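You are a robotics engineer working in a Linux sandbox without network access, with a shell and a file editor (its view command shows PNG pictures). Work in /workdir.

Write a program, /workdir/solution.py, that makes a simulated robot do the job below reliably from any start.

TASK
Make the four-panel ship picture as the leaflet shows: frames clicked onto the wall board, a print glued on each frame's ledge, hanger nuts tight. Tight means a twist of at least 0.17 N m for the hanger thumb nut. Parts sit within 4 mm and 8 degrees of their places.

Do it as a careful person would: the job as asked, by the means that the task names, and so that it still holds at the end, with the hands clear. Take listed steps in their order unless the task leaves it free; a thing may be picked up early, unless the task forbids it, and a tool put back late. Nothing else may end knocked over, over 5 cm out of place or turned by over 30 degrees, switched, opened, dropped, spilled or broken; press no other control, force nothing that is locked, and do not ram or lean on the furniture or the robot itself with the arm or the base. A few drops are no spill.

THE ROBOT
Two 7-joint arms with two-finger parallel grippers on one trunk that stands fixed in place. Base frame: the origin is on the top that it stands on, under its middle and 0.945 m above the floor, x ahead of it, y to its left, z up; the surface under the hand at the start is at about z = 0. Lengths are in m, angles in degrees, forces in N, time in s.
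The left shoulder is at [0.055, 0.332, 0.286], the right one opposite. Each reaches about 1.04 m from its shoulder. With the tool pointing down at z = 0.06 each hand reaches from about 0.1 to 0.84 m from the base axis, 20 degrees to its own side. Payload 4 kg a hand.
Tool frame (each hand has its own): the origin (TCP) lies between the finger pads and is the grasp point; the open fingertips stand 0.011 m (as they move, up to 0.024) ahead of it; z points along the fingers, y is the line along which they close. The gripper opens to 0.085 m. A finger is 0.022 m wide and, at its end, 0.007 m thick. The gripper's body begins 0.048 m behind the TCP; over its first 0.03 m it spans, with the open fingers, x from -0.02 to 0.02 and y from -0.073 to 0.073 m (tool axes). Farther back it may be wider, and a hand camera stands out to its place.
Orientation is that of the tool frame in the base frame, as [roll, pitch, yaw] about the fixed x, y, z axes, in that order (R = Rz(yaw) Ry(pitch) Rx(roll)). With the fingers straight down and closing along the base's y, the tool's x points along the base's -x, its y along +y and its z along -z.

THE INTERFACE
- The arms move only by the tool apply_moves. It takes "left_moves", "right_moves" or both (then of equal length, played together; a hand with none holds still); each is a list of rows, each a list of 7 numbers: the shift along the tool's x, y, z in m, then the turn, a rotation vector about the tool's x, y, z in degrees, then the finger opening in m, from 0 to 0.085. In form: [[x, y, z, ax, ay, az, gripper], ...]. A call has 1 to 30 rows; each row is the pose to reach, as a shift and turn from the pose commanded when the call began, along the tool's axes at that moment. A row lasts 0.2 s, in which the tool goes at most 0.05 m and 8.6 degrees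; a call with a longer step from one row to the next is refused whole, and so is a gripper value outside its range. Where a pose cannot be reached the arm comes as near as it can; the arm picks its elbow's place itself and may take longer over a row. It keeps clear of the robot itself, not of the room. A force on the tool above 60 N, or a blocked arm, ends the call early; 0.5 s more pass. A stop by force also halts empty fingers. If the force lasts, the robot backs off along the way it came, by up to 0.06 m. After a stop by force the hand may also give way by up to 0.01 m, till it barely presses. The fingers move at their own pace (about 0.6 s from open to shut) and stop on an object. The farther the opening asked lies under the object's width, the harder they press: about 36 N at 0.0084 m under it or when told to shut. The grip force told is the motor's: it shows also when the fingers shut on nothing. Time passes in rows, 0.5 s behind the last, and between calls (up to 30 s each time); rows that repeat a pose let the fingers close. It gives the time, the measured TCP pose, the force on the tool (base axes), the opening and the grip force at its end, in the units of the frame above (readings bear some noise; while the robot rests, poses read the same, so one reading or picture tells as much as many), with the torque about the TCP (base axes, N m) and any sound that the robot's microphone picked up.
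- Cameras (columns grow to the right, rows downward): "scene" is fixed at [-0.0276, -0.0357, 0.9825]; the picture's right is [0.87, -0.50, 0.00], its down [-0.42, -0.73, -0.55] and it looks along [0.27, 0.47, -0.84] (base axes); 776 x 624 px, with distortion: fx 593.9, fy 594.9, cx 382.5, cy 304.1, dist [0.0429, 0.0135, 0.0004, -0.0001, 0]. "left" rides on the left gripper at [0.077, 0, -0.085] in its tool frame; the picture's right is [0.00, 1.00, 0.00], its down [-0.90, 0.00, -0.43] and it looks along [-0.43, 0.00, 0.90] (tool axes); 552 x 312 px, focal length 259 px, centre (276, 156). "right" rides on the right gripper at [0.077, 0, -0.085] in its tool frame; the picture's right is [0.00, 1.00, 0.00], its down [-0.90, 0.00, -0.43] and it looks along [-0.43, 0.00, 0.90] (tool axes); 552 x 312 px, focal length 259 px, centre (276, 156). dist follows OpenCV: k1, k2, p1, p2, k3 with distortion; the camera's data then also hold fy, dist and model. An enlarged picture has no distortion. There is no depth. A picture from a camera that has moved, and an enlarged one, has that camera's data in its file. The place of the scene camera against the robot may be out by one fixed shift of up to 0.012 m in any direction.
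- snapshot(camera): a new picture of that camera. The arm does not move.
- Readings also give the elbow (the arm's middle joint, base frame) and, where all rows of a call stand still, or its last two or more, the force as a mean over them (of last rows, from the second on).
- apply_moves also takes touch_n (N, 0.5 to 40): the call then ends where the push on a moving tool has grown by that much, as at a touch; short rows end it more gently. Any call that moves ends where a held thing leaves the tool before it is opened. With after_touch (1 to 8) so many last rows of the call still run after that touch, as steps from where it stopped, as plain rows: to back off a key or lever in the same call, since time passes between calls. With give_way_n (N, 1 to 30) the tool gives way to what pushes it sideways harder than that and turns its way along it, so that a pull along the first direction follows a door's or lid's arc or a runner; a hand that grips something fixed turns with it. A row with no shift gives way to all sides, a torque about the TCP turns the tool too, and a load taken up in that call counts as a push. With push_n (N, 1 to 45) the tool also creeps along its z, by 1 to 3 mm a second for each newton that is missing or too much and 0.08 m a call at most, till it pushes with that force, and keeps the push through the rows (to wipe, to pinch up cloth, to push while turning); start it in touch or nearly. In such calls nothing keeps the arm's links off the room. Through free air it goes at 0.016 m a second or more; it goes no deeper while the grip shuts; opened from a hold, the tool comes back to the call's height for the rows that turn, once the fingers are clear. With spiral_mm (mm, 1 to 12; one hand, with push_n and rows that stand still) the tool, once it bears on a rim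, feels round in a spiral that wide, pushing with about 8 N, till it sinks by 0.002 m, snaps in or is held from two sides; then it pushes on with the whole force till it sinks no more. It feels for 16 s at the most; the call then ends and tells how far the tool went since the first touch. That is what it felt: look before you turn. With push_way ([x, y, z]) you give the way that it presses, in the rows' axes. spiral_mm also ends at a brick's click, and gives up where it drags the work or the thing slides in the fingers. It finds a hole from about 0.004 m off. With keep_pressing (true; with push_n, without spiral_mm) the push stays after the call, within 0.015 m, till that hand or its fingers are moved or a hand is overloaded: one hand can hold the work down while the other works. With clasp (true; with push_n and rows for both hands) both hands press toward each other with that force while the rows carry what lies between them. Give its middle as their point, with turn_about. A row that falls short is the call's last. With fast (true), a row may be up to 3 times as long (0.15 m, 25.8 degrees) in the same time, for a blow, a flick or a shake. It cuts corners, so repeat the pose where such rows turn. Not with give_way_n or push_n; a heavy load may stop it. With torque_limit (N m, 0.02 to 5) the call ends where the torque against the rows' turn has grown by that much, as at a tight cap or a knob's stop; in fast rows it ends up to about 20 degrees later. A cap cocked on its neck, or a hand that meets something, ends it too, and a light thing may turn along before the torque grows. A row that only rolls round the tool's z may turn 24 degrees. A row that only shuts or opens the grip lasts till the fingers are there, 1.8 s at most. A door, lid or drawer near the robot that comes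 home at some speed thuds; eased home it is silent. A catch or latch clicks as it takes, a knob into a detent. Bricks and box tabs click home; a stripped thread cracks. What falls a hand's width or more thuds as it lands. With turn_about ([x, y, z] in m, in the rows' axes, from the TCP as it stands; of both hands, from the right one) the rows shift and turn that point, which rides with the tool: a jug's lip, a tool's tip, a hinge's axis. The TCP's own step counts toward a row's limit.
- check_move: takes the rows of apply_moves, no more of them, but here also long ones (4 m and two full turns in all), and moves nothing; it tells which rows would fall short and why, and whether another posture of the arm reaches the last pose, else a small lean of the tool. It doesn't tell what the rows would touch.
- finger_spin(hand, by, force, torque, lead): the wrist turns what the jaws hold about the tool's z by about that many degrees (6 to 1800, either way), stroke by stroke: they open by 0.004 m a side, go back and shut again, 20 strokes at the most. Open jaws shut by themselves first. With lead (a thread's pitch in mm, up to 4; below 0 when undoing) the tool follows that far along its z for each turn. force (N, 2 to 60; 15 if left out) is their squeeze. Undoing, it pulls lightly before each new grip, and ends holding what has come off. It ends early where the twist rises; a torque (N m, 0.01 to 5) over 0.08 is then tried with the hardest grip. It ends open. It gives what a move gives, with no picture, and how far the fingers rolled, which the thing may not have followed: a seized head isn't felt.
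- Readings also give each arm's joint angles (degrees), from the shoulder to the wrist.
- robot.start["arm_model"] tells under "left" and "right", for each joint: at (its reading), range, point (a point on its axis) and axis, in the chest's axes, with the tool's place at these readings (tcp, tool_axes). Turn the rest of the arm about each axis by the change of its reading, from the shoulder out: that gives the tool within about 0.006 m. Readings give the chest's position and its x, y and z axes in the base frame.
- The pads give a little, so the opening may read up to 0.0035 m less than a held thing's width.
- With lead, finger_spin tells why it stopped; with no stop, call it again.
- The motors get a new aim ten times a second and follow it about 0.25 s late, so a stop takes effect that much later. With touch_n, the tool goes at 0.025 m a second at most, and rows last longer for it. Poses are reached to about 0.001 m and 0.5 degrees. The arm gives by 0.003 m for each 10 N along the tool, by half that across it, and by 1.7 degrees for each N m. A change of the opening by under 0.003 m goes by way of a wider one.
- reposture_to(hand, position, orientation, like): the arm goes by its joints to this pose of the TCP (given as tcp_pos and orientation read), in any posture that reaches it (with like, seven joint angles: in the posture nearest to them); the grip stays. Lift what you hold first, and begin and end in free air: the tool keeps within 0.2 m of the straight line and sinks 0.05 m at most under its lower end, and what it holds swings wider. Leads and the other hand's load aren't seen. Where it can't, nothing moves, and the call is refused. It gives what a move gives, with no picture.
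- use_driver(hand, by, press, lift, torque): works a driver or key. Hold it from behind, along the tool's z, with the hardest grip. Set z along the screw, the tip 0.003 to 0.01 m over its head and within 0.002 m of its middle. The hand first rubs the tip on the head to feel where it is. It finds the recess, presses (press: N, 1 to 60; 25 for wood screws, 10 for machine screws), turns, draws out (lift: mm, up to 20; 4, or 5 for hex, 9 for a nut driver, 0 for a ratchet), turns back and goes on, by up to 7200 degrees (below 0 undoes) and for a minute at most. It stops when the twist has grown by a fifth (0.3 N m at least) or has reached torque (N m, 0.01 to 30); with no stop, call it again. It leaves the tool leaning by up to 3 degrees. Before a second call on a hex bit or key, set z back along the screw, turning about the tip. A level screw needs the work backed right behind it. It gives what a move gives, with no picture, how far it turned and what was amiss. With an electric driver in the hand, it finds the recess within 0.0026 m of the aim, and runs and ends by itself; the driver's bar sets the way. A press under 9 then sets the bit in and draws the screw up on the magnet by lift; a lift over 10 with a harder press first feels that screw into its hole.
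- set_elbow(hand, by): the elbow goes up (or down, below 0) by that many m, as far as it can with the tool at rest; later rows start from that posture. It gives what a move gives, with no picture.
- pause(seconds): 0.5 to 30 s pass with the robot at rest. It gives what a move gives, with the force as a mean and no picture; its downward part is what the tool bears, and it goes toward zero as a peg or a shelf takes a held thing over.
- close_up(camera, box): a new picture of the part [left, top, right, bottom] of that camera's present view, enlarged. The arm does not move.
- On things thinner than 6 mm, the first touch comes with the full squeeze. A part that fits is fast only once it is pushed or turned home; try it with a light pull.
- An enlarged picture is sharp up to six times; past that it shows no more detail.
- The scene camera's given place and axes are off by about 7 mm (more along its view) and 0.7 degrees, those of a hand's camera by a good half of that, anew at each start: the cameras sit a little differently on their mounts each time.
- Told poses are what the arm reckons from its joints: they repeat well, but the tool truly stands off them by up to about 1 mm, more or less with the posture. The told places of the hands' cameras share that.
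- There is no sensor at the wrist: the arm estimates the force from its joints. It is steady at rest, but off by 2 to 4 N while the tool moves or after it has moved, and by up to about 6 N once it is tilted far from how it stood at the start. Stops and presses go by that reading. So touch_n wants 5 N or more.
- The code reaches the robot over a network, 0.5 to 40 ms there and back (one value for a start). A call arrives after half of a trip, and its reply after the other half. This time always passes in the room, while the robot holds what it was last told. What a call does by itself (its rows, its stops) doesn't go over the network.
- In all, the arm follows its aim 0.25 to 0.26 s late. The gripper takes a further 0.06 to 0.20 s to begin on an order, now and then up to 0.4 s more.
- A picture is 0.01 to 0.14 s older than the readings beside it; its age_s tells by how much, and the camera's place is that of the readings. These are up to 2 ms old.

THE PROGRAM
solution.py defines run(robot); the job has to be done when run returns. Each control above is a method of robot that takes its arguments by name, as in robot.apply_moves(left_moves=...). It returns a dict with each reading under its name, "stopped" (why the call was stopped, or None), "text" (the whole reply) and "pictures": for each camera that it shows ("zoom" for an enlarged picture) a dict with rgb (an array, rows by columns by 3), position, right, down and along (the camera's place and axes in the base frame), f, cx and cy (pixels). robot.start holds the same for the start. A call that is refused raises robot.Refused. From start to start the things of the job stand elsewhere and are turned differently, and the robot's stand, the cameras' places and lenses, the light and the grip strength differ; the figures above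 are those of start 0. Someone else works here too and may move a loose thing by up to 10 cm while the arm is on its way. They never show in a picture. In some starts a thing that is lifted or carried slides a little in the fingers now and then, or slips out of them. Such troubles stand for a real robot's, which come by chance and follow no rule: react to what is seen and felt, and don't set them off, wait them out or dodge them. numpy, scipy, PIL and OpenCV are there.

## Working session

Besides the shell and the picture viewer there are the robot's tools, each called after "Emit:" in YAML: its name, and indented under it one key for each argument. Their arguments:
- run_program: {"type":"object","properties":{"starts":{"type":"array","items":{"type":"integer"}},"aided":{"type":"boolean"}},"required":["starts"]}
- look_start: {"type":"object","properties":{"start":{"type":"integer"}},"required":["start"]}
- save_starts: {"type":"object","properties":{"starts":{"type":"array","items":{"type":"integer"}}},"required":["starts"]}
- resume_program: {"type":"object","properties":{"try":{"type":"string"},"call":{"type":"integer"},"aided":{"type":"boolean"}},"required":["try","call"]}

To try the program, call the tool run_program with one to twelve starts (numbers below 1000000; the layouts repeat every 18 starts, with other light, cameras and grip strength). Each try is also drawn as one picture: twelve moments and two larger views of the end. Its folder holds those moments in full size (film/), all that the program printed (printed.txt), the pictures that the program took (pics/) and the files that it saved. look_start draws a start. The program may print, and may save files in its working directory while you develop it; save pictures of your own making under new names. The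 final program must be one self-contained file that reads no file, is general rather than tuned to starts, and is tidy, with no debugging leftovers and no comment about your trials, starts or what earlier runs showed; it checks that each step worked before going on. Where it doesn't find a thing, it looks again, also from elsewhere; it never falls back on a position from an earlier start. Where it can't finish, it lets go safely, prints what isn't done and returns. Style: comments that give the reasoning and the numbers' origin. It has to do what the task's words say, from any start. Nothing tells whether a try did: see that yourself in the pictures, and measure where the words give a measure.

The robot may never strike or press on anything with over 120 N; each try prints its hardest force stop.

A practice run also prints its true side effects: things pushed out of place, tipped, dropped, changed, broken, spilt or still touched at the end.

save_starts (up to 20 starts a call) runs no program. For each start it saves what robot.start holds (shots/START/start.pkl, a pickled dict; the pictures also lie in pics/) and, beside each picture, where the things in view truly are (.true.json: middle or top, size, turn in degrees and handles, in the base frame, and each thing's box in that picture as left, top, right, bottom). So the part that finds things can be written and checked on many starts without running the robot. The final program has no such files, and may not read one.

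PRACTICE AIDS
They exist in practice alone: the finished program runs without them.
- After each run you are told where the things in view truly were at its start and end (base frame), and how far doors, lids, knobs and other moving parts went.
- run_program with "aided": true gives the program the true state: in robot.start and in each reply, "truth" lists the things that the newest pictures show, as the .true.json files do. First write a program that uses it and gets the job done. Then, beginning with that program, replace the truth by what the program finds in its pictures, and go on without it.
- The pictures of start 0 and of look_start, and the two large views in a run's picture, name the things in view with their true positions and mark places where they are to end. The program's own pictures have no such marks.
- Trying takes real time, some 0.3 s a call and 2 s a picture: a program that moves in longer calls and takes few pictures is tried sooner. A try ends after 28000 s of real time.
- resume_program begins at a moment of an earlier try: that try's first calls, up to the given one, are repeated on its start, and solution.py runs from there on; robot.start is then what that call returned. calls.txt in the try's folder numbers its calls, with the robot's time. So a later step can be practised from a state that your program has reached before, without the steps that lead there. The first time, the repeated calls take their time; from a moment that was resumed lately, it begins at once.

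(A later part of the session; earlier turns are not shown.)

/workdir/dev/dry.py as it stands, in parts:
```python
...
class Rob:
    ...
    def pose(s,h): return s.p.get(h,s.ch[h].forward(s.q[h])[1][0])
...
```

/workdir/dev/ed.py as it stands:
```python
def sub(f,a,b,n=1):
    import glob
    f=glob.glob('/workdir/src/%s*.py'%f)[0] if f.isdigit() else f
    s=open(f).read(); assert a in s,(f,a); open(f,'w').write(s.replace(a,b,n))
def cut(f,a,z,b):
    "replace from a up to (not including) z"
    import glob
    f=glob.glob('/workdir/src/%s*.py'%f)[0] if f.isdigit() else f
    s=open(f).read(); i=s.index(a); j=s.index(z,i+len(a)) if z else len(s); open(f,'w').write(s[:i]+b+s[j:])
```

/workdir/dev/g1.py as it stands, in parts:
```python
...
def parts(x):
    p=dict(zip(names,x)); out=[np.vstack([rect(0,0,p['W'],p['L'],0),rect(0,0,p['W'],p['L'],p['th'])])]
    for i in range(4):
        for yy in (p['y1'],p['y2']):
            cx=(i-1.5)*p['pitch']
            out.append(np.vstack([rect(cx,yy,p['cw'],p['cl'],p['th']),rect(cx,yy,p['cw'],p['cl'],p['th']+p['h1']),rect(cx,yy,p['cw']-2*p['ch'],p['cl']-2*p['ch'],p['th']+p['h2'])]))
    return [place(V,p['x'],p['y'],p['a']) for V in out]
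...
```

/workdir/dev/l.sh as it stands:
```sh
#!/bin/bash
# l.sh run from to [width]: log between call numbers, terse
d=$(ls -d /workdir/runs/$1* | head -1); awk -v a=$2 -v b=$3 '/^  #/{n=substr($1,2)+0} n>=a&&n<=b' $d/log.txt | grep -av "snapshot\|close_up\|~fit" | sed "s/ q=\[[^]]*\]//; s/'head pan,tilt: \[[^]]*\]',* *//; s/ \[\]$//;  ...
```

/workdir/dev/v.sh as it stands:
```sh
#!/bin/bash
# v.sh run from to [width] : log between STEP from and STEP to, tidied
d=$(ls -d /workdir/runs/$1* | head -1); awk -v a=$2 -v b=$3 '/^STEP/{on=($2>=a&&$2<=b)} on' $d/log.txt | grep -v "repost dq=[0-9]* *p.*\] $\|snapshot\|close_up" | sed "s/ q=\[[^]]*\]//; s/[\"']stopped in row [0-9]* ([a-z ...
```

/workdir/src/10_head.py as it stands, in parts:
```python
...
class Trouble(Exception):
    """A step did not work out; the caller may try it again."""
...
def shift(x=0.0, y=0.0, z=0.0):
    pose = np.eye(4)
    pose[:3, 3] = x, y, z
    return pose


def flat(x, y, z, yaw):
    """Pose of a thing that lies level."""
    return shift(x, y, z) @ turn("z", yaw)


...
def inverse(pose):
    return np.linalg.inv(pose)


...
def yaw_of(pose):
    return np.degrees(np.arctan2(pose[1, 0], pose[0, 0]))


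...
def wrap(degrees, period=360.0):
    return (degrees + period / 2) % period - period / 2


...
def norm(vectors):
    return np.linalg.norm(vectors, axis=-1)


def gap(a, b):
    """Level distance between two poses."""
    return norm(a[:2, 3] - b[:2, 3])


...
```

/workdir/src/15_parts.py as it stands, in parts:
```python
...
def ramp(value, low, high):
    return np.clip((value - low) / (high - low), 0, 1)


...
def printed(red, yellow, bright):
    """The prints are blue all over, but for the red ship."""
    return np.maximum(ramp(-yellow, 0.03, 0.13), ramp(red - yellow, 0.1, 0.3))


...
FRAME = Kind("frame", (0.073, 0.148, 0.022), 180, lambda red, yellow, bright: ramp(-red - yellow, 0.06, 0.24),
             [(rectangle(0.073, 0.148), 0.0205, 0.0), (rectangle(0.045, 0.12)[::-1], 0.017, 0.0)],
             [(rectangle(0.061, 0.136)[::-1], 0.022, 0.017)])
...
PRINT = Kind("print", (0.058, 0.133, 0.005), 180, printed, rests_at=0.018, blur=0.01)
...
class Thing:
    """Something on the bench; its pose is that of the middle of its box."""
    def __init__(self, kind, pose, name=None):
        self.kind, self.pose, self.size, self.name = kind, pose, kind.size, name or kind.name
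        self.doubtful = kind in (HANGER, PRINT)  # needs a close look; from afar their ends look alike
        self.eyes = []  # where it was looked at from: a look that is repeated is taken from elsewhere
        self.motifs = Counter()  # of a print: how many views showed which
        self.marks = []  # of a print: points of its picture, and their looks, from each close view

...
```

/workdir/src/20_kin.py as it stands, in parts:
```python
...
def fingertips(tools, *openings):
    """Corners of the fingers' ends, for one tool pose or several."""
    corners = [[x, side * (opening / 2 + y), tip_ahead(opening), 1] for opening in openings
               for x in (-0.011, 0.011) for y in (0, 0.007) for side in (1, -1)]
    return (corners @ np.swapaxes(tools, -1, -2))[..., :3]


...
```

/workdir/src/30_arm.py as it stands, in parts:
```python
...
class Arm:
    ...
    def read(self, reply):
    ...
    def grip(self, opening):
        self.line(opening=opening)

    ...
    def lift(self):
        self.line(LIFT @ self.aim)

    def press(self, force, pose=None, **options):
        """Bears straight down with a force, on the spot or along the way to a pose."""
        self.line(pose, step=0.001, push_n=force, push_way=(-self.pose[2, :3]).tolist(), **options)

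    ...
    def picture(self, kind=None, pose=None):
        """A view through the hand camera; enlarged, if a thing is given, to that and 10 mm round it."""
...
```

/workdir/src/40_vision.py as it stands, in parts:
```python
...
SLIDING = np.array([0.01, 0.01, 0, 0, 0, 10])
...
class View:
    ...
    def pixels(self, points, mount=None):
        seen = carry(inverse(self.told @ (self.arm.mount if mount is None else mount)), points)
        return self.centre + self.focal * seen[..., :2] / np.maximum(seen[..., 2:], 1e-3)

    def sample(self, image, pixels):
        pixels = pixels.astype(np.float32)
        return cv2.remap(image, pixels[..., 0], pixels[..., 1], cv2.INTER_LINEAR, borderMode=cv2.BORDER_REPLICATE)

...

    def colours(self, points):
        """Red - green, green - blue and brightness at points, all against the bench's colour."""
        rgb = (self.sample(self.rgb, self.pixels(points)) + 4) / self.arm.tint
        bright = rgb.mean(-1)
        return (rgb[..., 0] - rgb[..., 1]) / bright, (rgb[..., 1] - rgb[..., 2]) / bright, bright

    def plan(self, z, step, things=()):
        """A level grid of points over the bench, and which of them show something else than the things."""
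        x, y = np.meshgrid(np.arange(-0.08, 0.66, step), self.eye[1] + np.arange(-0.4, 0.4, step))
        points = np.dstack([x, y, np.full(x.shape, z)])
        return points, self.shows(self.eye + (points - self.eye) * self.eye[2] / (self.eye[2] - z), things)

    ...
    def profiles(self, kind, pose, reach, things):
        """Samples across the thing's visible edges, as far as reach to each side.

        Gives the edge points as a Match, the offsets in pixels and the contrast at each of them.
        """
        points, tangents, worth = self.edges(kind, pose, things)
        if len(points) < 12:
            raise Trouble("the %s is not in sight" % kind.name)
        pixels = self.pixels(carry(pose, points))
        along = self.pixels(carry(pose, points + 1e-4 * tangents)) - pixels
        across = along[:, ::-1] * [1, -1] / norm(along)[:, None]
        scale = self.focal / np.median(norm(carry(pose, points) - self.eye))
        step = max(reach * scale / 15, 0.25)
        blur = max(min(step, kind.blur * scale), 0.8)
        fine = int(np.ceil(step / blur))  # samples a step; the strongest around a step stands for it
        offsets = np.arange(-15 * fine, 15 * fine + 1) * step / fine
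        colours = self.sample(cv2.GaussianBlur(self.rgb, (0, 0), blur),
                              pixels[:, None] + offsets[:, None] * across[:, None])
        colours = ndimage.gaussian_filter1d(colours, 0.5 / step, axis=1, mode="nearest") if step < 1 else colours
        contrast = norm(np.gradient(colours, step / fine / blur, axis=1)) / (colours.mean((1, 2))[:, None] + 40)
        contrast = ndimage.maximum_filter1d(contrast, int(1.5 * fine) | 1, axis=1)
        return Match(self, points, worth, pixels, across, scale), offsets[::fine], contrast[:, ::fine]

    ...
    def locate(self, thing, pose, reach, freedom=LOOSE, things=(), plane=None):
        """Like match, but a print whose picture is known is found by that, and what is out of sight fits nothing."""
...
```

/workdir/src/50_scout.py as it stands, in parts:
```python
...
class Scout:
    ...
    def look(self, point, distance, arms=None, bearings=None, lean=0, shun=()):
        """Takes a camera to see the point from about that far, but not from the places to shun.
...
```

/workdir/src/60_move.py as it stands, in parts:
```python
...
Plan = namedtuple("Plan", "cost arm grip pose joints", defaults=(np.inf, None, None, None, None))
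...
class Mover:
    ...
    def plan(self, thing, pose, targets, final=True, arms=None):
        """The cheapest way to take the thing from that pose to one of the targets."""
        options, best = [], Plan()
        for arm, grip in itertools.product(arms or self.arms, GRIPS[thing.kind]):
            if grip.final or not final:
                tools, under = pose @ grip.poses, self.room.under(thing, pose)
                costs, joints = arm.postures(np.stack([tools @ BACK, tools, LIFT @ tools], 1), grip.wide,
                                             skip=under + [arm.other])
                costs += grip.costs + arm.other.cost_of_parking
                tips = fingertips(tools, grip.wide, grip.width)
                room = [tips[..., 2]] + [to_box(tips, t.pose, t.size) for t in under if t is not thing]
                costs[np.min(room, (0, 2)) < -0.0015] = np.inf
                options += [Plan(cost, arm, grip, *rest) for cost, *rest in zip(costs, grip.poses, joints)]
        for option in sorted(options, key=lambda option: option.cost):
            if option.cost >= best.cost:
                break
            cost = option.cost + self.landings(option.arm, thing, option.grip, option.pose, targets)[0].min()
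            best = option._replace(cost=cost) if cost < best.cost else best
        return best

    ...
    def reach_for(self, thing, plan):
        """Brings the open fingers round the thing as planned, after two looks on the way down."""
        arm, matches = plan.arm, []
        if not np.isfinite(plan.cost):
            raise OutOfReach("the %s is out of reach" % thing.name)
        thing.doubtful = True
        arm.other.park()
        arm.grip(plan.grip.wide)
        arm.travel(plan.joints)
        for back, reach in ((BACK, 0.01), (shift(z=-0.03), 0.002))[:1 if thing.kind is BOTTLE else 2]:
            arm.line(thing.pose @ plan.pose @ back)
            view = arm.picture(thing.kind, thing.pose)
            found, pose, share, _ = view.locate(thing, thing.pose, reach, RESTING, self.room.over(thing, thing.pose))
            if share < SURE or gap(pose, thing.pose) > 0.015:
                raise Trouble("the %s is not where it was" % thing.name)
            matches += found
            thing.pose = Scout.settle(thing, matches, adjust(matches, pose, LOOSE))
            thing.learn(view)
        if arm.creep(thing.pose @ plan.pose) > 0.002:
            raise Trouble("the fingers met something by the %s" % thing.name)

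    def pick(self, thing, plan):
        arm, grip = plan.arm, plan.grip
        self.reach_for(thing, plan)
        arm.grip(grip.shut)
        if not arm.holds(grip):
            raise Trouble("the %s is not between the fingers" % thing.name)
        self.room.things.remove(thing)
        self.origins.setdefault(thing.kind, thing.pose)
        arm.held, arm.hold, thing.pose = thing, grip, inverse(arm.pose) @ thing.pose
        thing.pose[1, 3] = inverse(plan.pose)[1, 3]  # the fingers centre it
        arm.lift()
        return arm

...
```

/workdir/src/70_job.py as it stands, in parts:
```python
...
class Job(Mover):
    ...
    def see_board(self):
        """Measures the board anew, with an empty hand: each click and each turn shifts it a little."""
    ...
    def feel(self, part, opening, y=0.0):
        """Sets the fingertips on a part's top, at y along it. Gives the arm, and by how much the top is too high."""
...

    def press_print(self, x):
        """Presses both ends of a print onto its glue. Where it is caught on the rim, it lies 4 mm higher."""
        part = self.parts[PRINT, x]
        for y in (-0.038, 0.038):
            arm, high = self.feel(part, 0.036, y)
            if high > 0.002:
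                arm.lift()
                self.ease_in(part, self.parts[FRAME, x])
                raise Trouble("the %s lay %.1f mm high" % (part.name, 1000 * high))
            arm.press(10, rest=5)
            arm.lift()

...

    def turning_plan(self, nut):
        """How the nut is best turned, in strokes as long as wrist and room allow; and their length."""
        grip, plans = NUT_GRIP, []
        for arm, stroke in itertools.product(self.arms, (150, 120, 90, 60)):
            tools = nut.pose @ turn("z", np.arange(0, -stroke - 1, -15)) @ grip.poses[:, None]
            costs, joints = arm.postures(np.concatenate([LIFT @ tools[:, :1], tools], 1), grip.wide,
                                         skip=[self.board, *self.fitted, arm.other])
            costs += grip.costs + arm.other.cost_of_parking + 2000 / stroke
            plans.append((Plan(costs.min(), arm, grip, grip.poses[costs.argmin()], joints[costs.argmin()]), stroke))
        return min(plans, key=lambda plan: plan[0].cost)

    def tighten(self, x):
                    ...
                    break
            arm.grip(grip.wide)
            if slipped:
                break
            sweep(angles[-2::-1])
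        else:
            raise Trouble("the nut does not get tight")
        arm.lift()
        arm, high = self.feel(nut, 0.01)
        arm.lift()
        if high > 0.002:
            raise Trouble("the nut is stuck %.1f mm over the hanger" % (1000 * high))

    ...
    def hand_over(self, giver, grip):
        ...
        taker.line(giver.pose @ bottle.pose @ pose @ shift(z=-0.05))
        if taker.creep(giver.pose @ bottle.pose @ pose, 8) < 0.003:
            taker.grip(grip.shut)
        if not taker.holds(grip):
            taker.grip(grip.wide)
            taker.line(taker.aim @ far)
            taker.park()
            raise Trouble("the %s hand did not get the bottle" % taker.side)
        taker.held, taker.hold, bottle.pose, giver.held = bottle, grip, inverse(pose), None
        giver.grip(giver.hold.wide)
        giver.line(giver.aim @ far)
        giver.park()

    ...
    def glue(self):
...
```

```bash
cd /workdir && cp -r src src_bak_040 && cat > /tmp/e1.py <<'E'
exec(open('/workdir/dev/ed.py').read())
# 1 colour rating for a print's wide search
cut('40','    def colours(self, points):','    def plan(self, z','''    def hues(self, rgb):
        """Red - green, green - blue and brightness, all against the bench's colour."""
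        rgb = (rgb + 4) / self.arm.tint
        bright = rgb.mean(-1)
        return (rgb[..., 0] - rgb[..., 1]) / bright, (rgb[..., 1] - rgb[..., 2]) / bright, bright

    def colours(self, points):
        return self.hues(self.sample(self.rgb, self.pixels(points)))

''')
sub('40','''        contrast = ndimage.maximum_filter1d(contrast''','''        if kind is PRINT and reach > 0.004:  # waves and the rest's rim look like its ends: go by where the blue begins
            blue = np.gradient(printed(*self.hues(colours)), step / fine / blur, axis=1)
            contrast = 0.04 * np.tanh(contrast / 0.1) + 0.3 * np.maximum(blue, 0)
        contrast = ndimage.maximum_filter1d(contrast''')
# 2, 3 easing
cut('70','    def press_print(self, x):','    def turning_plan','''    def height(self, part, opening, y=0.0):
        arm, high = self.feel(part, opening, y)
        arm.lift()
        return high

    def press_print(self, x):
        """Presses both ends of a print onto its glue. An end that is caught on the rim feels 3 to 5 mm high."""
        part, ends = self.parts[PRINT, x], np.array([-0.038, 0.038])
        for tried in range(4):
            highs = [self.height(part, 0.036, y) for y in ends]
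            if max(highs) < 0.002:
                break
            move = self.misfit(part, self.parts[FRAME, x])
            if tried < 3:
                self.ease_in(part, move, np.sign(ends[np.argmax(highs)]))
            elif max(highs) > 0.0035 or gap(move @ part.pose, part.pose) > 0.003:  # else it is within the task's 4 mm
                raise Trouble("the %s lies %.1f mm high" % (part.name, 1000 * max(highs)))
        for y in ends[::-1]:
            arm, _ = self.feel(part, 0.036, y)
            arm.press(10, rest=5)
            arm.lift()

    def misfit(self, part, frame):
        """The level move that takes a print to the middle of its frame; sight has that to 2 mm."""
        self.see_board()
        seat = part.pose
        arm, _ = self.scout.look(seat[:3, 3], 0.2)
        view = arm.picture(frame.kind, frame.pose)
        lies = view.locate(part, seat, 0.005).pose
        middle = view.locate(frame, frame.pose, 0.003, SLIDING, [Thing(PRINT, lies @ shift(z=0.002))]).pose
        yaw = yaw_of(seat) + wrap(yaw_of(middle) - yaw_of(seat), 180)
        return flat(*middle[:2, 3], 0, yaw) @ inverse(flat(*lies[:2, 3], 0, yaw_of(lies)))

    def ease_in(self, part, move, end):
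        """Draws a print by its raised end to the middle of its frame, then to and fro till it drops in.

        It has 1.5 mm of room all round, and the arm swallows about 2 mm of each stroke.
        """
        arm, _ = self.feel(part, 0.036, end * 0.055)
        arm.press(8, rest=3)
        centred = move @ arm.aim
        for along in (-end * part.pose[:3, 1], part.pose[:3, 0]):
            for stroke in (0.004, -0.004, 0):
                arm.press(8, shift(0, 0, arm.aim[2, 3] - centred[2, 3]) @ shift(*stroke * along) @ centred)
        arm.lift()

''')
sub('70','''        arm, high = self.feel(nut, 0.01)
        arm.lift()
''','''        high = self.height(nut, 0.01)
''')
# 4 snags
sub('15','''        self.motifs = Counter()''','''        self.snags = []  # where fingertips were stopped on their way to it
        self.motifs = Counter()''')
sub('60','''                options += [Plan(cost''','''                for snag in thing.snags:
                    costs += 40 * ramp(norm(tips[:, :, None] - snag).min(2).mean(1), 0.02, 0)
                options += [Plan(cost''')
sub('60','''            raise Trouble("the fingers met something by the %s" % thing.name)''','''            thing.snags.append(fingertips(thing.pose @ plan.pose, plan.grip.wide, plan.grip.width))
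            raise Trouble("the fingers met something by the %s" % thing.name)''')
sub('60','''        arm.held, arm.hold, thing.pose = thing, grip, inverse(arm.pose) @ thing.pose
''','''        arm.held, arm.hold, thing.pose, thing.snags = thing, grip, inverse(arm.pose) @ thing.pose, []
''')
# bottle hold
sub('70','''        taker.held, taker.hold, bottle.pose, giver.held =''','''        if taker.squeeze < 18:  # grips differ in strength; in a weak one each slanting touch turns the bottle
            taker.grip(max(taker.opening - (taker.opening - grip.shut) * 22 / taker.squeeze, 0))
        taker.held, taker.hold, bottle.pose, giver.held =''')
E
python3 /tmp/e1.py; d=runs/040_start176; n=$(grep -a -n "^PRINT" $d/log.txt | head -8); echo "$n" | cut -c1-150; grep -a -n "^STEP 1[56]" $d/log.txt; for r in runs/03[789]* runs/040*; do grep -a "spiral" $r/log.txt | sed "s/ q=\[[^]]*\]//; s/'push_way': \[[^]]*\]//" | cut -c1-330 | sed "s|^|$(basename $r)|"; done | head -30
```

```text
600:PRINT put on hanger 1: the hanger does not show in the fingers
636:PRINT put on hanger 1: the fingers met something by the hanger
664:PRINT put on hanger 1: the fingers met something by the hanger
692:PRINT put on hanger 1: the fingers met something by the hanger
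718:PRINT put on hanger 1: the fingers met something by the hanger
746:PRINT put on hanger 1: the fingers met something by the hanger
774:PRINT put on hanger 1: the fingers met something by the hanger
800:PRINT put on hanger 1: the fingers met something by the hanger
546:STEP 15 put on hanger 1 call 405 t 775
037_start113  #602 l t=1140 apply_ 6r[-0.0, 0.0, 0.0, 0.0, -0.0, 0.0, 18.0] {'push_n': 12, , 'spiral_mm': 3} p=[400.0, 380.9, 50.5] f=[-2.8, -10.7, 9.0] w=23.1 gf=37.4 tz=-0.06 ['the left tool went since the first touch: [-0.0093, -0.0002, -0.0005]']
037_start127  #535 l t=1077 apply_ 6r[0.0, 0.0, 0.0, -0.0, -0.0, 0.0, 16.0] {'push_n': 12, , 'spiral_mm': 3} p=[404.0, 339.4, 37.9] f=[-0.5, 0.3, -1.2] w=22.0 gf=12.4 tz=-0.06 ['the left tool went since the first touch: [-0.0034, -0.0005, -0.0159]', 'stopped in row 6 (left hand): it sank and bears again, or is held from two sides; the comma
037_start128  #121 l t=285 apply_ 6r[0.0, -0.0, 0.0, -0.0, 0.0, -0.0, 0.0] {'push_n': 24, , 'spiral_mm': 3} p=[302.8, 371.4, 43.0] f=[4.7, -0.6, -0.3] w=72.9 gf=42.9 tz=-0.09 ['the left tool went since the first touch: [-0.0045, -0.0013, -0.0057]', 'heard: snap', 'stopped in row 6 (left hand): it sank and bears again, or is held from two si
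037_start129  #456 l t=833 apply_ 6r[0.0, 0.0, -0.0, 0.0, -0.0, 0.0, 16.0] {'push_n': 12, , 'spiral_mm': 3} p=[408.7, 618.3, 40.1] f=[1.3, 1.5, 1.5] w=22.1 gf=15.5 tz=0.2 ['the left tool went since the first touch: [0.0003, -0.0031, -0.0166]', 'stopped in row 6 (left hand): it sank and bears again, or is held from two sides; the commanded p
037_start129  #492 l t=897 apply_ 6r[0.0, -0.0, 0.0, -0.0, 0.0, -0.0, 16.0] {'push_n': 12, , 'spiral_mm': 3} p=[411.4, 371.4, 39.7] f=[0.3, 0.2, 0.2] w=22.1 gf=14.5 tz=0.04 ['the left tool went since the first touch: [-0.0032, -0.0069, -0.0006]', 'stopped in row 6 (left hand): it sank and bears again, or is held from two sides; the commande
037_start129  #498 l t=904 apply_ 6r[0.0, -0.0, 0.0, -0.0, -0.0, 0.0, 16.0] {'push_n': 12, , 'spiral_mm': 3} p=[418.3, 379.6, 52.7] f=[-1.0, 0.5, 0.6] w=13.1 gf=0.0 tz=0.04 ['the left tool went since the first touch: [0.0006, -0.0019, -0.0009]', 'stopped in row 6 (left hand): the held thing left the tool; the commanded pose is now the measu
037_start129  #584 l t=1085 apply_ 6r[0.0, -0.0, -0.0, -0.0, 0.0, 0.0, 18.0] {'push_n': 12, , 'spiral_mm': 3} p=[406.2, 612.8, 51.7] f=[0.6, 0.0, 2.7] w=25.0 gf=19.4 tz=0.15 ['the left tool went since the first touch: [-0.0023, 0.0012, -0.007]', 'stopped in row 6 (left hand): it sank and bears again, or is held from two sides; the commanded
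037_start129  #713 l t=1336 apply_ 6r[0.0, 0.0, 0.0, -0.0, -0.0, 0.0, 18.0] {'push_n': 12, , 'spiral_mm': 3} p=[405.0, 373.1, 50.4] f=[-0.1, 0.7, 2.6] w=25.0 gf=19.2 tz=0.05 ['the left tool went since the first touch: [-0.0008, -0.0025, -0.0066]', 'stopped in row 6 (left hand): it sank and bears again, or is held from two sides; the command
037_start130  #392 l t=742 apply_ 6r[0.0, 0.0, 0.0, 0.0, -0.0, -0.0, 16.0] {'push_n': 12, , 'spiral_mm': 3} p=[361.9, 621.5, 38.1] f=[-1.6, 0.7, 1.9] w=22.1 gf=13.7 tz=0.02 ['the left tool went since the first touch: [0.0005, -0.0025, -0.0163]', 'stopped in row 6 (left hand): it sank and bears again, or is held from two sides; the commanded
037_start130  #415 l t=782 apply_ 6r[-0.0, 0.0, 0.0, -0.0, -0.0, 0.0, 16.0] {'push_n': 12, , 'spiral_mm': 3} p=[364.3, 380.8, 38.2] f=[-0.7, -0.4, 1.3] w=22.1 gf=13.0 tz=0.15 ['the left tool went since the first touch: [-0.0003, 0.0015, -0.0161]', 'stopped in row 6 (left hand): it sank and bears again, or is held from two sides; the command
037_start130  #442 l t=849 apply_ 6r[0.0, 0.0, 0.0, -0.0, -0.0, -0.0, 18.0] {'push_n': 12, , 'spiral_mm': 3} p=[357.4, 621.3, 50.8] f=[-0.2, 0.0, 0.4] w=24.7 gf=18.7 tz=0.07 ['the left tool went since the first touch: [-0.0039, 0.0, -0.0072]', 'stopped in row 6 (left hand): it sank and bears again, or is held from two sides; the commanded p
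037_start130  #450 l t=865 apply_ 6r[0.0, -0.0, 0.0, 0.0, -0.0, 0.0, 18.0] {'push_n': 12, , 'spiral_mm': 3} p=[360.1, 618.4, 48.8] f=[0.0, 0.6, 1.0] w=24.7 gf=18.6 tz=-0.15 ['the left tool went since the first touch: [-0.0018, -0.003, -0.0083]', 'stopped in row 6 (left hand): it sank and bears again, or is held from two sides; the commanded
037_start130  #456 l t=876 apply_ 6r[0.0, 0.0, 0.0, 0.0, -0.0, 0.0, 18.0] {'push_n': 12, , 'spiral_mm': 3} p=[361.7, 617.4, 47.8] f=[0.1, 0.1, 0.8] w=24.7 gf=18.3 tz=-0.02 ['the left tool went since the first touch: [-0.0001, -0.004, -0.0069]', 'stopped in row 6 (left hand): it sank and bears again, or is held from two sides; the commanded 
037_start130  #652 l t=1307 apply_ 6r[0.0, -0.0, 0.0, 0.0, -0.0, -0.0, 18.0] {'push_n': 12, , 'spiral_mm': 3} p=[358.4, 380.2, 49.7] f=[-1.5, 2.0, -0.1] w=23.3 gf=11.5 tz=0.21 ['the left tool went since the first touch: [-0.0015, -0.0023, -0.0091]', 'stopped in row 6 (left hand): it sank and bears again, or is held from two sides; the comma
037_start130  #660 l t=1319 apply_ 6r[0.0, 0.0, -0.0, -0.0, 0.0, 0.0, 18.0] {'push_n': 12, , 'spiral_mm': 3} p=[360.8, 375.4, 44.3] f=[-1.7, 1.3, 0.8] w=22.8 gf=13.2 tz=-0.03 ['the left tool went since the first touch: [-0.0004, -0.001, -0.0081]', 'stopped in row 6 (left hand): it sank and bears again, or is held from two sides; the command
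037_start133  #489 r t=910 apply_ 6r[0.0, -0.0, -0.0, 0.0, 0.0, 0.0, 18.0] {'push_n': 12, , 'spiral_mm': 3} p=[207.8, 363.0, 53.1] f=[1.4, 0.1, 0.8] w=23.2 gf=25.3 tz=0.11 ['the right tool went since the first touch: [0.0017, -0.002, -0.0062]', 'stopped in row 6 (right hand): it sank and bears again, or is held from two sides; the commanded
037_start134  #502 l t=1038 apply_ 6r[0.0, 0.0, 0.0, -0.0, 0.0, -0.0, 16.0] {'push_n': 12, , 'spiral_mm': 3} p=[363.8, 571.6, 39.3] f=[-7.2, -6.3, 9.6] w=21.9 gf=21.3 tz=-0.19 ['the left tool went since the first touch: [-0.0016, 0.002, -0.0015]']
037_start134  #553 l t=1133 apply_ 6r[0.0, 0.0, 0.0, -0.0, 0.0, -0.0, 18.0] {'push_n': 12, , 'spiral_mm': 3} p=[354.0, 572.7, 51.5] f=[0.5, -1.8, -1.1] w=23.1 gf=18.8 tz=0.28 ['the left tool went since the first touch: [0.0004, -0.002, -0.0071]', 'stopped in row 6 (left hand): it sank and bears again, or is held from two sides; the commande
037_start134  #694 l t=1397 apply_ 6r[0.0, 0.0, 0.0, 0.0, -0.0, 0.0, 18.0] {'push_n': 12, , 'spiral_mm': 3} p=[358.6, 331.3, 50.2] f=[-1.0, -1.1, -1.5] w=23.1 gf=19.0 tz=0.05 ['the left tool went since the first touch: [0.0001, 0.0021, -0.0068]', 'stopped in row 6 (left hand): it sank and bears again, or is held from two sides; the commande
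037_start134  #700 l t=1405 apply_ 6r[0.0, -0.0, 0.0, -0.0, 0.0, -0.0, 18.0] {'push_n': 12, , 'spiral_mm': 3} p=[358.6, 330.0, 48.8] f=[-0.9, -1.8, -0.6] w=23.1 gf=17.4 tz=0.22 ['the left tool went since the first touch: [-0.0002, 0.0001, -0.007]', 'stopped in row 6 (left hand): it sank and bears again, or is held from two sides; the comman
037_start137  #79 l t=212 apply_ 6r[0.0, -0.0, 0.0, 0.0, -0.0, -0.0, 0.0] {'push_n': 24, , 'spiral_mm': 3} p=[177.3, 497.2, 37.2] f=[0.9, 1.5, 2.8] w=72.8 gf=26.0 tz=0.11 ['the left tool went since the first touch: [-0.0051, 0.0006, -0.0087]', 'heard: snap', 'stopped in row 6 (left hand): it sank and bears again, or is held from two sides; 
037_start137  #456 l t=801 apply_ 6r[-0.0, -0.0, 0.0, -0.0, 0.0, -0.0, 18.0] {'push_n': 12, , 'spiral_mm': 3} p=[96.5, 605.4, 49.7] f=[-0.7, 2.5, 1.2] w=23.1 gf=14.7 tz=0.03 ['the left tool went since the first touch: [-0.0031, 0.0002, -0.0033]', 'stopped in row 6 (left hand): it sank and bears again, or is held from two sides; the commande
037_start137  #462 l t=812 apply_ 6r[0.0, 0.0, 0.0, 0.0, -0.0, 0.0, 18.0] {'push_n': 12, , 'spiral_mm': 3} p=[92.9, 615.0, 49.2] f=[1.0, 1.3, 2.1] w=22.9 gf=14.7 tz=0.24 ['the left tool went since the first touch: [-0.0033, 0.0037, -0.0069]', 'stopped in row 6 (left hand): it sank and bears again, or is held from two sides; the commanded po
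037_start137  #635 l t=1201 apply_ 6r[-0.0, 0.0, 0.0, 0.0, 0.0, 0.0, 18.0] {'push_n': 12, , 'spiral_mm': 3} p=[336.9, 607.0, 50.1] f=[1.8, 1.6, 2.3] w=23.1 gf=14.9 tz=0.18 ['the left tool went since the first touch: [-0.0012, -0.0018, -0.0066]', 'stopped in row 6 (left hand): it sank and bears again, or is held from two sides; the commanded
037_start138  #417 l t=794 apply_ 6r[-0.0, -0.0, 0.0, 0.0, 0.0, -0.0, 16.0] {'push_n': 12, , 'spiral_mm': 3} p=[300.4, 40.6, 37.8] f=[0.1, -0.2, 1.0] w=22.0 gf=14.9 tz=0.18 ['the left tool went since the first touch: [0.0013, 0.001, -0.0158]', 'stopped in row 6 (left hand): it sank and bears again, or is held from two sides; the commanded p
037_start138  #472 l t=939 apply_ 6r[0.0, 0.0, 0.0, -0.0, 0.0, -0.0, 16.0] {'push_n': 12, , 'spiral_mm': 3} p=[306.4, 38.5, 47.1] f=[0.2, 0.3, 1.6] w=19.2 gf=0.2 tz=0.15 ['the left tool went since the first touch: [0.0061, 0.0011, -0.0103]', 'stopped in row 6 (left hand): the held thing left the tool; the commanded pose is now the measured 
037_start138  #543 l t=1131 apply_ 6r[-0.0, 0.0, 0.0, -0.0, 0.0, -0.0, 16.0] {'push_n': 12, , 'spiral_mm': 3} p=[293.6, 39.6, 39.3] f=[-0.6, 0.4, 2.8] w=22.0 gf=15.3 tz=0.01 ['the left tool went since the first touch: [-0.005, 0.0013, -0.0177]', 'stopped in row 6 (left hand): it sank and bears again, or is held from two sides; the commanded
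037_start138  #593 l t=1222 apply_ 6r[0.0, -0.0, -0.0, 0.0, 0.0, -0.0, 18.0] {'push_n': 12, , 'spiral_mm': 3} p=[287.2, 38.5, 50.5] f=[2.2, 1.0, 0.5] w=23.2 gf=14.9 tz=-0.08 ['the left tool went since the first touch: [-0.0033, -0.0003, -0.0093]', 'stopped in row 6 (left hand): it sank and bears again, or is held from two sides; the command
037_start138  #601 l t=1236 apply_ 6r[0.0, 0.0, -0.0, -0.0, -0.0, -0.0, 18.0] {'push_n': 12, , 'spiral_mm': 3} p=[292.4, 38.0, 45.9] f=[0.1, 1.8, 2.0] w=22.9 gf=14.4 tz=-0.15 ['the left tool went since the first touch: [-0.0057, -0.0015, -0.0115]', 'stopped in row 6 (left hand): it sank and bears again, or is held from two sides; the comman
037_start138  #608 l t=1249 apply_ 6r[0.0, 0.0, -0.0, 0.0, -0.0, -0.0, 18.0] {'push_n': 12, , 'spiral_mm': 3} p=[297.5, 37.8, 40.9] f=[1.7, 0.1, 1.9] w=22.9 gf=13.9 tz=0.08 ['the left tool went since the first touch: [-0.0025, -0.002, -0.0111]', 'stopped in row 6 (left hand): it sank and bears again, or is held from two sides; the commanded
```

```bash
cd /workdir && for r in runs/039* runs/040*; do grep -a "push_n': \(8\|20\)," $r/log.txt | grep -av "1r\[\|^.*apply_ 4r" | sed "s/ q=\[[^]]*\]//; s/'push_way': \[[^]]*\]//; s/apply_.*{//; s/the [a-z]* tool went since the first touch//; s/stopped in row . ([a-z]* hand)//; s/; the comm.*//" | cut -c1-210 | sed "s|^|$(basename $r)|"; done | grep -v "w=3[67]"; dev/v.sh 040_start176 15 15 190 | head -42
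```

```text
039_start0  #128 l t=296 'push_n': 20, } p=[306.8, 367.9, 46.4] f=[-2.1, -1.8, 21.8] w=72.9 gf=36.6 tz=-0.03 
039_start0  #129 l t=304 'push_n': 20, , 'spiral_mm': 3} p=[302.0, 368.5, 41.7] f=[-0.7, -0.6, 1.6] w=72.9 gf=36.2 tz=-0.02 [': [-0.0046, 0.0007, -0.0046]', 'heard: snap', ': it sank and bears again, or is held from two 
039_start153  #525 l t=1022 'push_n': 8, } p=[417.8, 633.6, 44.6] f=[-1.0, 0.8, 1.5] w=22.0 gf=26.4 tz=0.2 
039_start153  #526 l t=1032 'push_n': 8, , 'spiral_mm': 3} p=[418.3, 631.0, 39.5] f=[-1.2, -2.8, 1.5] w=22.0 gf=27.0 tz=0.08 [': [0.0003, -0.0029, -0.0003]', ': it sank and bears again, or is held from two sides
039_start153  #579 l t=1133 'push_n': 8, } p=[407.0, 632.3, 61.8] f=[0.0, -1.8, 7.5] w=23.2 gf=26.7 tz=0.1 
039_start153  #580 l t=1137 'push_n': 8, , 'spiral_mm': 3} p=[407.0, 630.0, 55.2] f=[0.6, 1.4, 1.1] w=23.2 gf=26.6 tz=0.04 [': [0.0, -0.0021, -0.0063]', ': it sank and bears again, or is held from two sides
039_start156  #450 l t=893 'push_n': 8, } p=[295.2, 39.0, 54.5] f=[-1.9, -0.1, 7.3] w=22.1 gf=43.8 tz=0.1 ['head pan, tilt: [-4.5, 63.8]']
039_start156  #451 l t=896 'push_n': 8, , 'spiral_mm': 3} p=[296.1, 39.4, 38.4] f=[0.2, -1.3, 0.7] w=22.1 gf=43.7 tz=0.16 [': [0.0009, 0.0002, -0.016]', 'head pan, tilt: [-4.5, 63.8]', ': it sank and bears again, or is hel
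039_start156  #477 l t=936 'push_n': 8, } p=[305.1, -201.7, 56.1] f=[-0.6, 0.3, 6.4] w=22.1 gf=43.6 tz=0.05 ['head pan, tilt: [-4.5, 63.8]']
039_start156  #478 l t=941 'push_n': 8, , 'spiral_mm': 3} p=[307.2, -201.4, 40.1] f=[-0.1, 0.6, 2.1] w=22.1 gf=43.4 tz=0.09 [': [0.0021, 0.0001, -0.0159]', 'head pan, tilt: [-4.5, 63.8]', ': it sank and bears again, or is 
040_start158  #715 r t=1358 'push_n': 8, } p=[411.1, 76.7, 52.9] f=[-3.5, -3.0, 8.0] w=23.1 gf=38.7 tz=0.17 
040_start161  #622 l t=1246 'push_n': 8, } p=[408.3, 384.1, 52.5] f=[-2.0, -1.5, 8.6] w=24.8 gf=23.6 tz=-0.02 
040_start163  #436 l t=878 'push_n': 8, } p=[401.5, 580.3, 38.2] f=[-5.2, -2.0, 7.9] w=22.0 gf=31.7 tz=0.11 
040_start163  #490 l t=993 'push_n': 8, } p=[395.2, 580.9, 53.0] f=[-3.2, 0.0, -1.9] w=23.1 gf=31.4 tz=0.02 
040_start175  #143 l t=340 'push_n': 20, } p=[305.4, 363.5, 39.8] f=[-3.7, -0.2, 21.6] w=0.0 gf=33.0 tz=0.06 
040_start175  #144 l t=357 'push_n': 20, , 'spiral_mm': 3} p=[302.4, 362.1, 39.7] f=[4.4, 0.2, 5.3] w=0.0 gf=33.5 tz=0.02 [': [-0.0031, -0.0015, 0.0]']
040_start175  #151 l t=367 'push_n': 20, } p=[299.7, 363.7, 39.5] f=[-0.3, 0.6, 21.0] w=0.0 gf=32.7 tz=0.08 
040_start175  #152 l t=384 'push_n': 20, , 'spiral_mm': 3} p=[301.8, 361.4, 39.7] f=[1.0, 3.4, 6.6] w=0.0 gf=33.0 tz=-0.11 [': [0.0022, -0.0023, 0.0]']
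040_start175  #182 l t=435 'push_n': 20, } p=[305.6, 362.2, 47.2] f=[-3.8, -1.4, 18.6] w=72.7 gf=43.1 tz=-0.13 
040_start175  #183 l t=440 'push_n': 20, , 'spiral_mm': 3} p=[303.0, 361.8, 44.0] f=[0.3, 1.6, 1.4] w=72.7 gf=43.0 tz=0.12 [': [-0.0024, -0.0004, -0.0031]', 'heard: snap', ': it sank and bears again, or is held from two si
040_start176  #439 l t=863 'push_n': 8, } p=[423.6, 316.6, 56.2] f=[0.6, 2.1, 6.3] w=22.0 gf=28.9 tz=-0.02 
040_start176  #440 l t=868 'push_n': 8, , 'spiral_mm': 3} p=[423.9, 319.5, 53.4] f=[0.3, 0.8, 1.0] w=4.0 gf=25.4 tz=0.14 [': [0.0002, 0.0029, -0.0025]', ': it sank and bears again, or is held from two sides
040_start178  #539 l t=1062 'push_n': 8, } p=[407.5, 620.0, 53.3] f=[-2.5, -1.8, 8.0] w=23.2 gf=39.7 tz=-0.31 
040_start178  #670 r t=1305 'push_n': 8, } p=[407.9, 377.8, 58.9] f=[-0.8, -5.1, 8.4] w=23.2 gf=39.6 tz=0.22 
040_start178  #671 r t=1307 'push_n': 8, , 'spiral_mm': 3} p=[407.6, 377.1, 53.1] f=[3.2, -0.2, 1.9] w=23.2 gf=39.9 tz=0.33 [': [-0.0003, -0.0005, -0.0054]', ': it sank and bears again, or is held from two sides
STEP 15 put on hanger 1 call 405 t 775
    ~<genexpr> board n=709 share=0.80/0.56 d=[0.3,-0.6,0.0] r=[0,0,-0.1] | vs truth [0.0,1.2,-8.0] yaw 0.6 tilt 0/0
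    ~<genexpr> board n=672 share=0.80/0.54 d=[-0.5,-0.5,0.0] r=[0,0,-0.1] | vs truth [0.1,2.0,-8.0] yaw 0.6 tilt 0/0
    ~seek hanger [0.318,0.448,0.002]
    ~inspect hanger from [318,448,2] True | vs truth [-1.4,1.1,0.0] yaw 0.9 tilt 0/0
    ~seek hanger [0.151,0.411,0.002]
    ~inspect hanger from [151,411,2] True | vs truth [-2.0,1.1,0.0] yaw 0.3 tilt 0/0
  #420 l t=811 1r[0,0,0,0,0,0,36.0]  p=[155.7,589.8,368.3] f=[-0.8,1.4,1.7] w=35.9 gf=0.0 tz=0.02 
    ~board_by_mark stud n=95 share=0.79/0.36 d=[2.6,0.7,0.0] r=[0,0,-0.0]
    ~pick hanger at [0.317,0.442,0.012] left cost 32 tilt 12 final True
  #423 l t=816 1r[0,0,0,0,0,0,36.0]  p=[421.3,318.9,100.5] f=[-0.4,2.4,0.9] w=35.9 gf=0.1 tz=0.17 
  #427 l t=834 1r[0.2,0.2,0,0,0,0,36.0]  p=[334.9,442.7,115.1] f=[-0.2,0.8,0.7] w=35.9 gf=0.1 tz=0.0 
    ~reach_for hanger n=203 share=0.82/0.45 d=[1.7,2.2,0.3] r=[1.6,0.3,-0.3] | vs truth [0.8,-0.6,0.3] yaw 0.6 tilt 2/0
  #429 l t=836 2r[-2.2,-1.8,49.5,-0.1,0,0.3,36.0]  p=[326.5,440.8,65.6] f=[-0.8,0.1,2.1] w=35.9 gf=0.1 tz=0.14 
    ~reach_for hanger n=205 share=0.81/0.45 d=[-0.1,0,0.8] r=[0.7,0.4,-0.1] | vs truth [0.9,-0.5,0.8] yaw 0.6 tilt 1/0
  #431 l t=838 8r[0,0.1,30.0,0,0,0.1,36.0] T6 p=[320.5,440.5,36.7] f=[-0.5,1.3,2.3] w=35.9 gf=0.1 tz=-0.05 
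  #432 l t=839 1r[0,0,0,0,0,0,0.0]  p=[320.5,440.5,36.6] f=[-0.4,1.4,2.1] w=22.0 gf=28.8 tz=-0.05 
  #433 l t=840 3r[12.5,0,-58.7,0,0,0,0.0]  p=[320.4,441.0,96.9] f=[-1.1,1.0,0.5] w=22.0 gf=28.5 tz=-0.18 
    ~see_load hanger n=143 share=0.82/0.53 d=[-0.2,-0.3,-0.4] r=[3.4,-1.0,0.3] | vs truth [0.3,-0.7,0.8] yaw -0.1 tilt 4/3
    ~see_load hanger n=143 share=0.89/0.58 d=[-0.2,-0.8,1.2] r=[1.4,-1.3,0.1] | vs truth [-0.3,-0.7,2.4] yaw -0.3 tilt 2/3
    ~see_load hanger n=143 share=0.90/0.59 d=[0,0,-0.1] r=[0.2,0,-0.0] | vs truth [-0.2,-0.6,2.3] yaw -0.3 tilt 2/3
  #437 l t=860 10r[-10.3,-2.5,36.6,0.1,-0.1,0.2,0.0] T6 p=[423.2,316.4,62.1] f=[-0.8,1.1,0.8] w=22.0 gf=28.8 tz=0.11 
    ~true_up ([0,0,-0.4],[-0.1,-0.1,-0.0]) -> ([0.0,0,-0.4],[-0.1,-0.1,-0.0])
  #438 l t=861 19r[-5.8,0,27.4,0,0,0,0.0] T6 p=[423.2,316.7,57.4] f=[-0.5,0.9,1.0] w=22.0 gf=29.3 tz=0.17 [TOUCH
  #439 l t=863 6r[0,0,0,0,0,0,0.0] {'push_n': 8,'push_way': [-0.20449605184179034,-0.0017084450200585898,0.9788658978617719]} p=[423.6,316.6,56.2] f=[0.6,2.1,6.3] w=22.0 gf=28.9 tz=-0.02 
  #440 l t=868 6r[0,0,0,0,0,0,0.0] {'push_n': 8,'push_way': [-0.20278729535651246,-0.0034181254897161354,0.979216844861304],'spiral_mm': 3} p=[423.9,319.5,53.4] f=[0.3,0.8,1.0] w=4.0 gf=25.4
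  #441 l t=869 2r[10.0,-2.0,-46.1,1.4,0.5,0.4,0.0]  p=[423.1,316.5,100.3] f=[0,2.2,0.1] w=4.0 gf=25.4 tz=0.02 
    ~see_load hanger n=59 share=0.49/0.24 d=[0.6,6.0,-18.5] r=[15.6,-9.9,-3.4] | vs truth [7.8,-1.8,-16.7] yaw -91.1 tilt 19/89
    ~see_load hanger n=59 share=0.49/0.24 d=[0.6,6.0,-18.5] r=[15.6,-9.9,-3.4] | vs truth [7.8,-1.8,-16.7] yaw -91.1 tilt 19/89
PRINT put on hanger 1: the hanger does not show in the fingers
  #443 l t=870 4r[0,0,0,0,0,0,0.0]  p=[423.2,316.6,100.2] f=[-0.7,1.5,1.2] w=4.0 gf=25.2 tz=0.03 
  #444 l t=871 1r[0,0,0,0,0,0,14.0]  p=[423.2,316.6,100.2] f=[-0.1,1.4,1.6] w=14.1 gf=0.1 tz=0.01 
  #445 r t=872 4r[0,0,0,0,0,0,36.0]  p=[156.7,-589.8,368.1] f=[0.3,-1.0,0.7] w=36.5 gf=0.1 tz=-0.19 
    ~<genexpr> board n=655 share=0.82/0.51 d=[2.7,-0.1,0.0] r=[0,0,-0.5] | vs truth [-0.1,-0.5,-8.0] yaw 0.2 tilt 0/0
    ~<genexpr> board n=651 share=0.82/0.51 d=[2.8,0.1,0.0] r=[0,0,-0.6] | vs truth [0.1,-0.5,-8.0] yaw 0.1 tilt 0/0
    ~seek hanger [0.42,0.316,0.002]
    ~inspect hanger from [420,316,2] False | vs truth [0,-17.9,-14.0] yaw -169.3 tilt 0/180
    ~inspect hanger from [418,333,2] True | vs truth [0.5,-1.5,0.0] yaw -179.9 tilt 0/180
  #457 l t=907 1r[0,0,0,0,0,0,36.0]  p=[420.4,384.4,114.5] f=[-2.0,1.7,1.0] w=35.9 gf=0.0 tz=0.09 
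    ~board_by_mark stud n=93 share=0.88/0.45 d=[-0.5,-0.6,0.0] r=[0,0,-0.0]
    ~pick hanger at [0.42,0.332,0.016] left cost 18 tilt 0 final True
  #460 l t=911 1r[0,0,0,0,0,0,36.0]  p=[410.3,315.5,98.3] f=[-1.5,1.2,1.1] w=35.9 gf=0.2 tz=-0.15 
```

```bash
cd /workdir && dev/l.sh 040_start175 136 160 200
```

```text
  #136 l t=322 1r[0,0,0,0,0,0,0.0]  p=[399.7,872.9,28.9] f=[1.7,2.4,2.4] w=73.1 gf=42.5 
  #137 l t=324 3r[-12.5,0,-58.7,0,0,0,0.0]  p=[399.0,872.3,88.8] f=[0.2,2.1,0.6] w=73.1 gf=42.6 
    ~see_load frame n=438 share=0.87/0.68 d=[0.1,0.6,-0.5] r=[0.2,-0.2,0.1] | vs truth [-0.2,-0.5,-0.7] yaw 0.4 tilt 0/0
    ~see_load frame n=438 share=0.85/0.68 d=[0.1,0.6,-0.5] r=[0.3,0,0.1] | vs truth [-0.2,-0.5,-0.7] yaw 0.4 tilt 0/0
    ~see_load frame n=438 share=0.87/0.70 d=[0,0,-0.0] r=[0,-0.1,0.0] | vs truth [-0.2,-0.5,-0.7] yaw 0.4 tilt 0/0
  #141 l t=336 12r[9.5,-0.7,46.1,-0.2,-0.1,0.2,0.0] T6 p=[304.9,363.6,58.0] f=[-1.1,0.8,0.6] w=0.0 gf=31.1 ['heard: snap',TOUCH
    ~true_up ([-0.3,0.1,3.1],[-0.2,-0.1,0.1]) -> ([-0.3,0.1,3.1],[-0.2,-0.1,0.1])
  #142 l t=339 13r[3.8,-0.1,17.6,0,0,0,0.0] T18 p=[305.2,363.5,40.2] f=[-1.0,1.2,1.0] w=0.0 gf=31.2 
  #143 l t=340 6r[0,0,0,0,0,0,0.0] {'push_n': 20,} p=[305.4,363.5,39.8] f=[-3.7,-0.2,21.6] w=0.0 gf=33.0 
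  #144 l t=357 6r[0,0,0,0,0,0,0.0] {'push_n': 20,,'spiral_mm': 3} p=[302.4,362.1,39.7] f=[4.4,0.2,5.3] w=0.0 gf=33.5 ['the left tool went since the first touch: [-0.0031,-0.0015,0.0]']
  #145 l t=358 3r[-10.1,-1.4,-62.4,-0.2,-0.4,0.1,0.0]  p=[303.1,364.7,100.3] f=[1.5,-0.5,-1.4] w=0.0 gf=30.7 
    ~see_load frame n=229 share=0.47/0.24 d=[-0.3,-3.6,2.6] r=[-1.2,-1.3,-0.3] | vs truth [2.9,0.9,59.6] yaw 0.4 tilt 2/0
    ~see_load frame n=264 share=0.59/0.32 d=[0.1,-5.5,-7.4] r=[0.3,1.7,-0.2] | vs truth [4.7,1.3,49.6] yaw 0.4 tilt 2/0
    ~see_load frame n=268 share=0.56/0.29 d=[-0.1,0.6,-2.1] r=[0.9,-1.4,0.0] | vs truth [4.0,1.1,47.6] yaw 0.5 tilt 1/0
  #147 l t=361 10r[3.0,-0.1,38.7,-0.1,0,-0.3,0.0] T6 p=[297.3,364.8,61.7] f=[-0.5,0.6,-0.3] w=0.0 gf=30.6 
  #148 l t=362 1r[2.0,1.3,-3.3,0.1,0.3,-0.2,0.0]  p=[300.5,362.8,64.6] f=[-0.5,0.3,0.2] w=0.0 gf=30.3 
  #149 l t=363 1r[-0.5,-0.7,0.2,0.1,0.2,-0.2,0.0]  p=[299.9,363.5,64.7] f=[0.1,0.9,-0.1] w=0.0 gf=30.3 
    ~true_up ([-2.7,1.3,-2.8],[-0.1,-0.3,0.2]) -> ([-0.1,0,0.2],[0.1,0.1,-0.3])
  #150 l t=366 12r[3.6,0,17.6,0,0,0,0.0] T18 p=[299.7,363.7,46.5] f=[0.5,0.6,0.0] w=0.0 gf=30.8 
  #151 l t=367 6r[0,0,0,0,0,0,0.0] {'push_n': 20,} p=[299.7,363.7,39.5] f=[-0.3,0.6,21.0] w=0.0 gf=32.7 
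  #152 l t=384 6r[0,0,0,0,0,0,0.0] {'push_n': 20,,'spiral_mm': 3} p=[301.8,361.4,39.7] f=[1.0,3.4,6.6] w=0.0 gf=33.0 ['the left tool went since the first touch: [0.0022,-0.0023,0.0]']
  #153 l t=385 3r[-16.3,-2.1,-70.9,0,-0.6,0.8,0.0]  p=[298.7,362.7,109.7] f=[0.5,0.5,0.9] w=0.0 gf=30.5 
    ~see_load frame n=258 share=0.47/0.29 d=[-0.2,-0.5,3.9] r=[-1.2,1.1,0.5] | vs truth [0.2,-0.8,61.3] yaw 0.6 tilt 2/0
    ~see_load frame n=255 share=0.53/0.32 d=[-0.2,-5.6,3.6] r=[-1.7,1.2,0.5] | vs truth [5.4,-0.7,61.0] yaw 0.5 tilt 2/0
    ~see_load frame n=255 share=0.55/0.33 d=[0,0,0.1] r=[0.1,0,0.0] | vs truth [5.4,-0.7,61.1] yaw 0.6 tilt 2/0
PRINT click on frame 4: the frame does not show in the fingers
  #155 l t=387 4r[0,0,0,0,0,0,0.0]  p=[298.7,362.6,109.7] f=[-0.1,0.7,-0.1] w=0.0 gf=30.7 
  #156 l t=388 1r[0,0,0,0,0,0,10.0]  p=[298.7,362.6,109.7] f=[-0.4,0.7,0.0] w=10.1 gf=0.1 
  #157 r t=390 4r[0,0,0,0,0,0,85.0]  p=[156.5,-589.5,368.5] f=[0.4,-0.3,0.1] w=85.3 gf=0.0 
    ~<genexpr> board n=658 share=0.93/0.58 d=[-0.3,0.1,0.0] r=[0,0,-0.0] | vs truth [1.8,-0.3,-8.0] yaw 0.3 tilt 0/0
    ~<genexpr> board n=626 share=0.93/0.57 d=[0,0.5,0.0] r=[0.0,0,0.2] | vs truth [2.2,-0.6,-8.0] yaw 0.6 tilt 0/0
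    ~seek frame [0.304,0.362,0.011]
```

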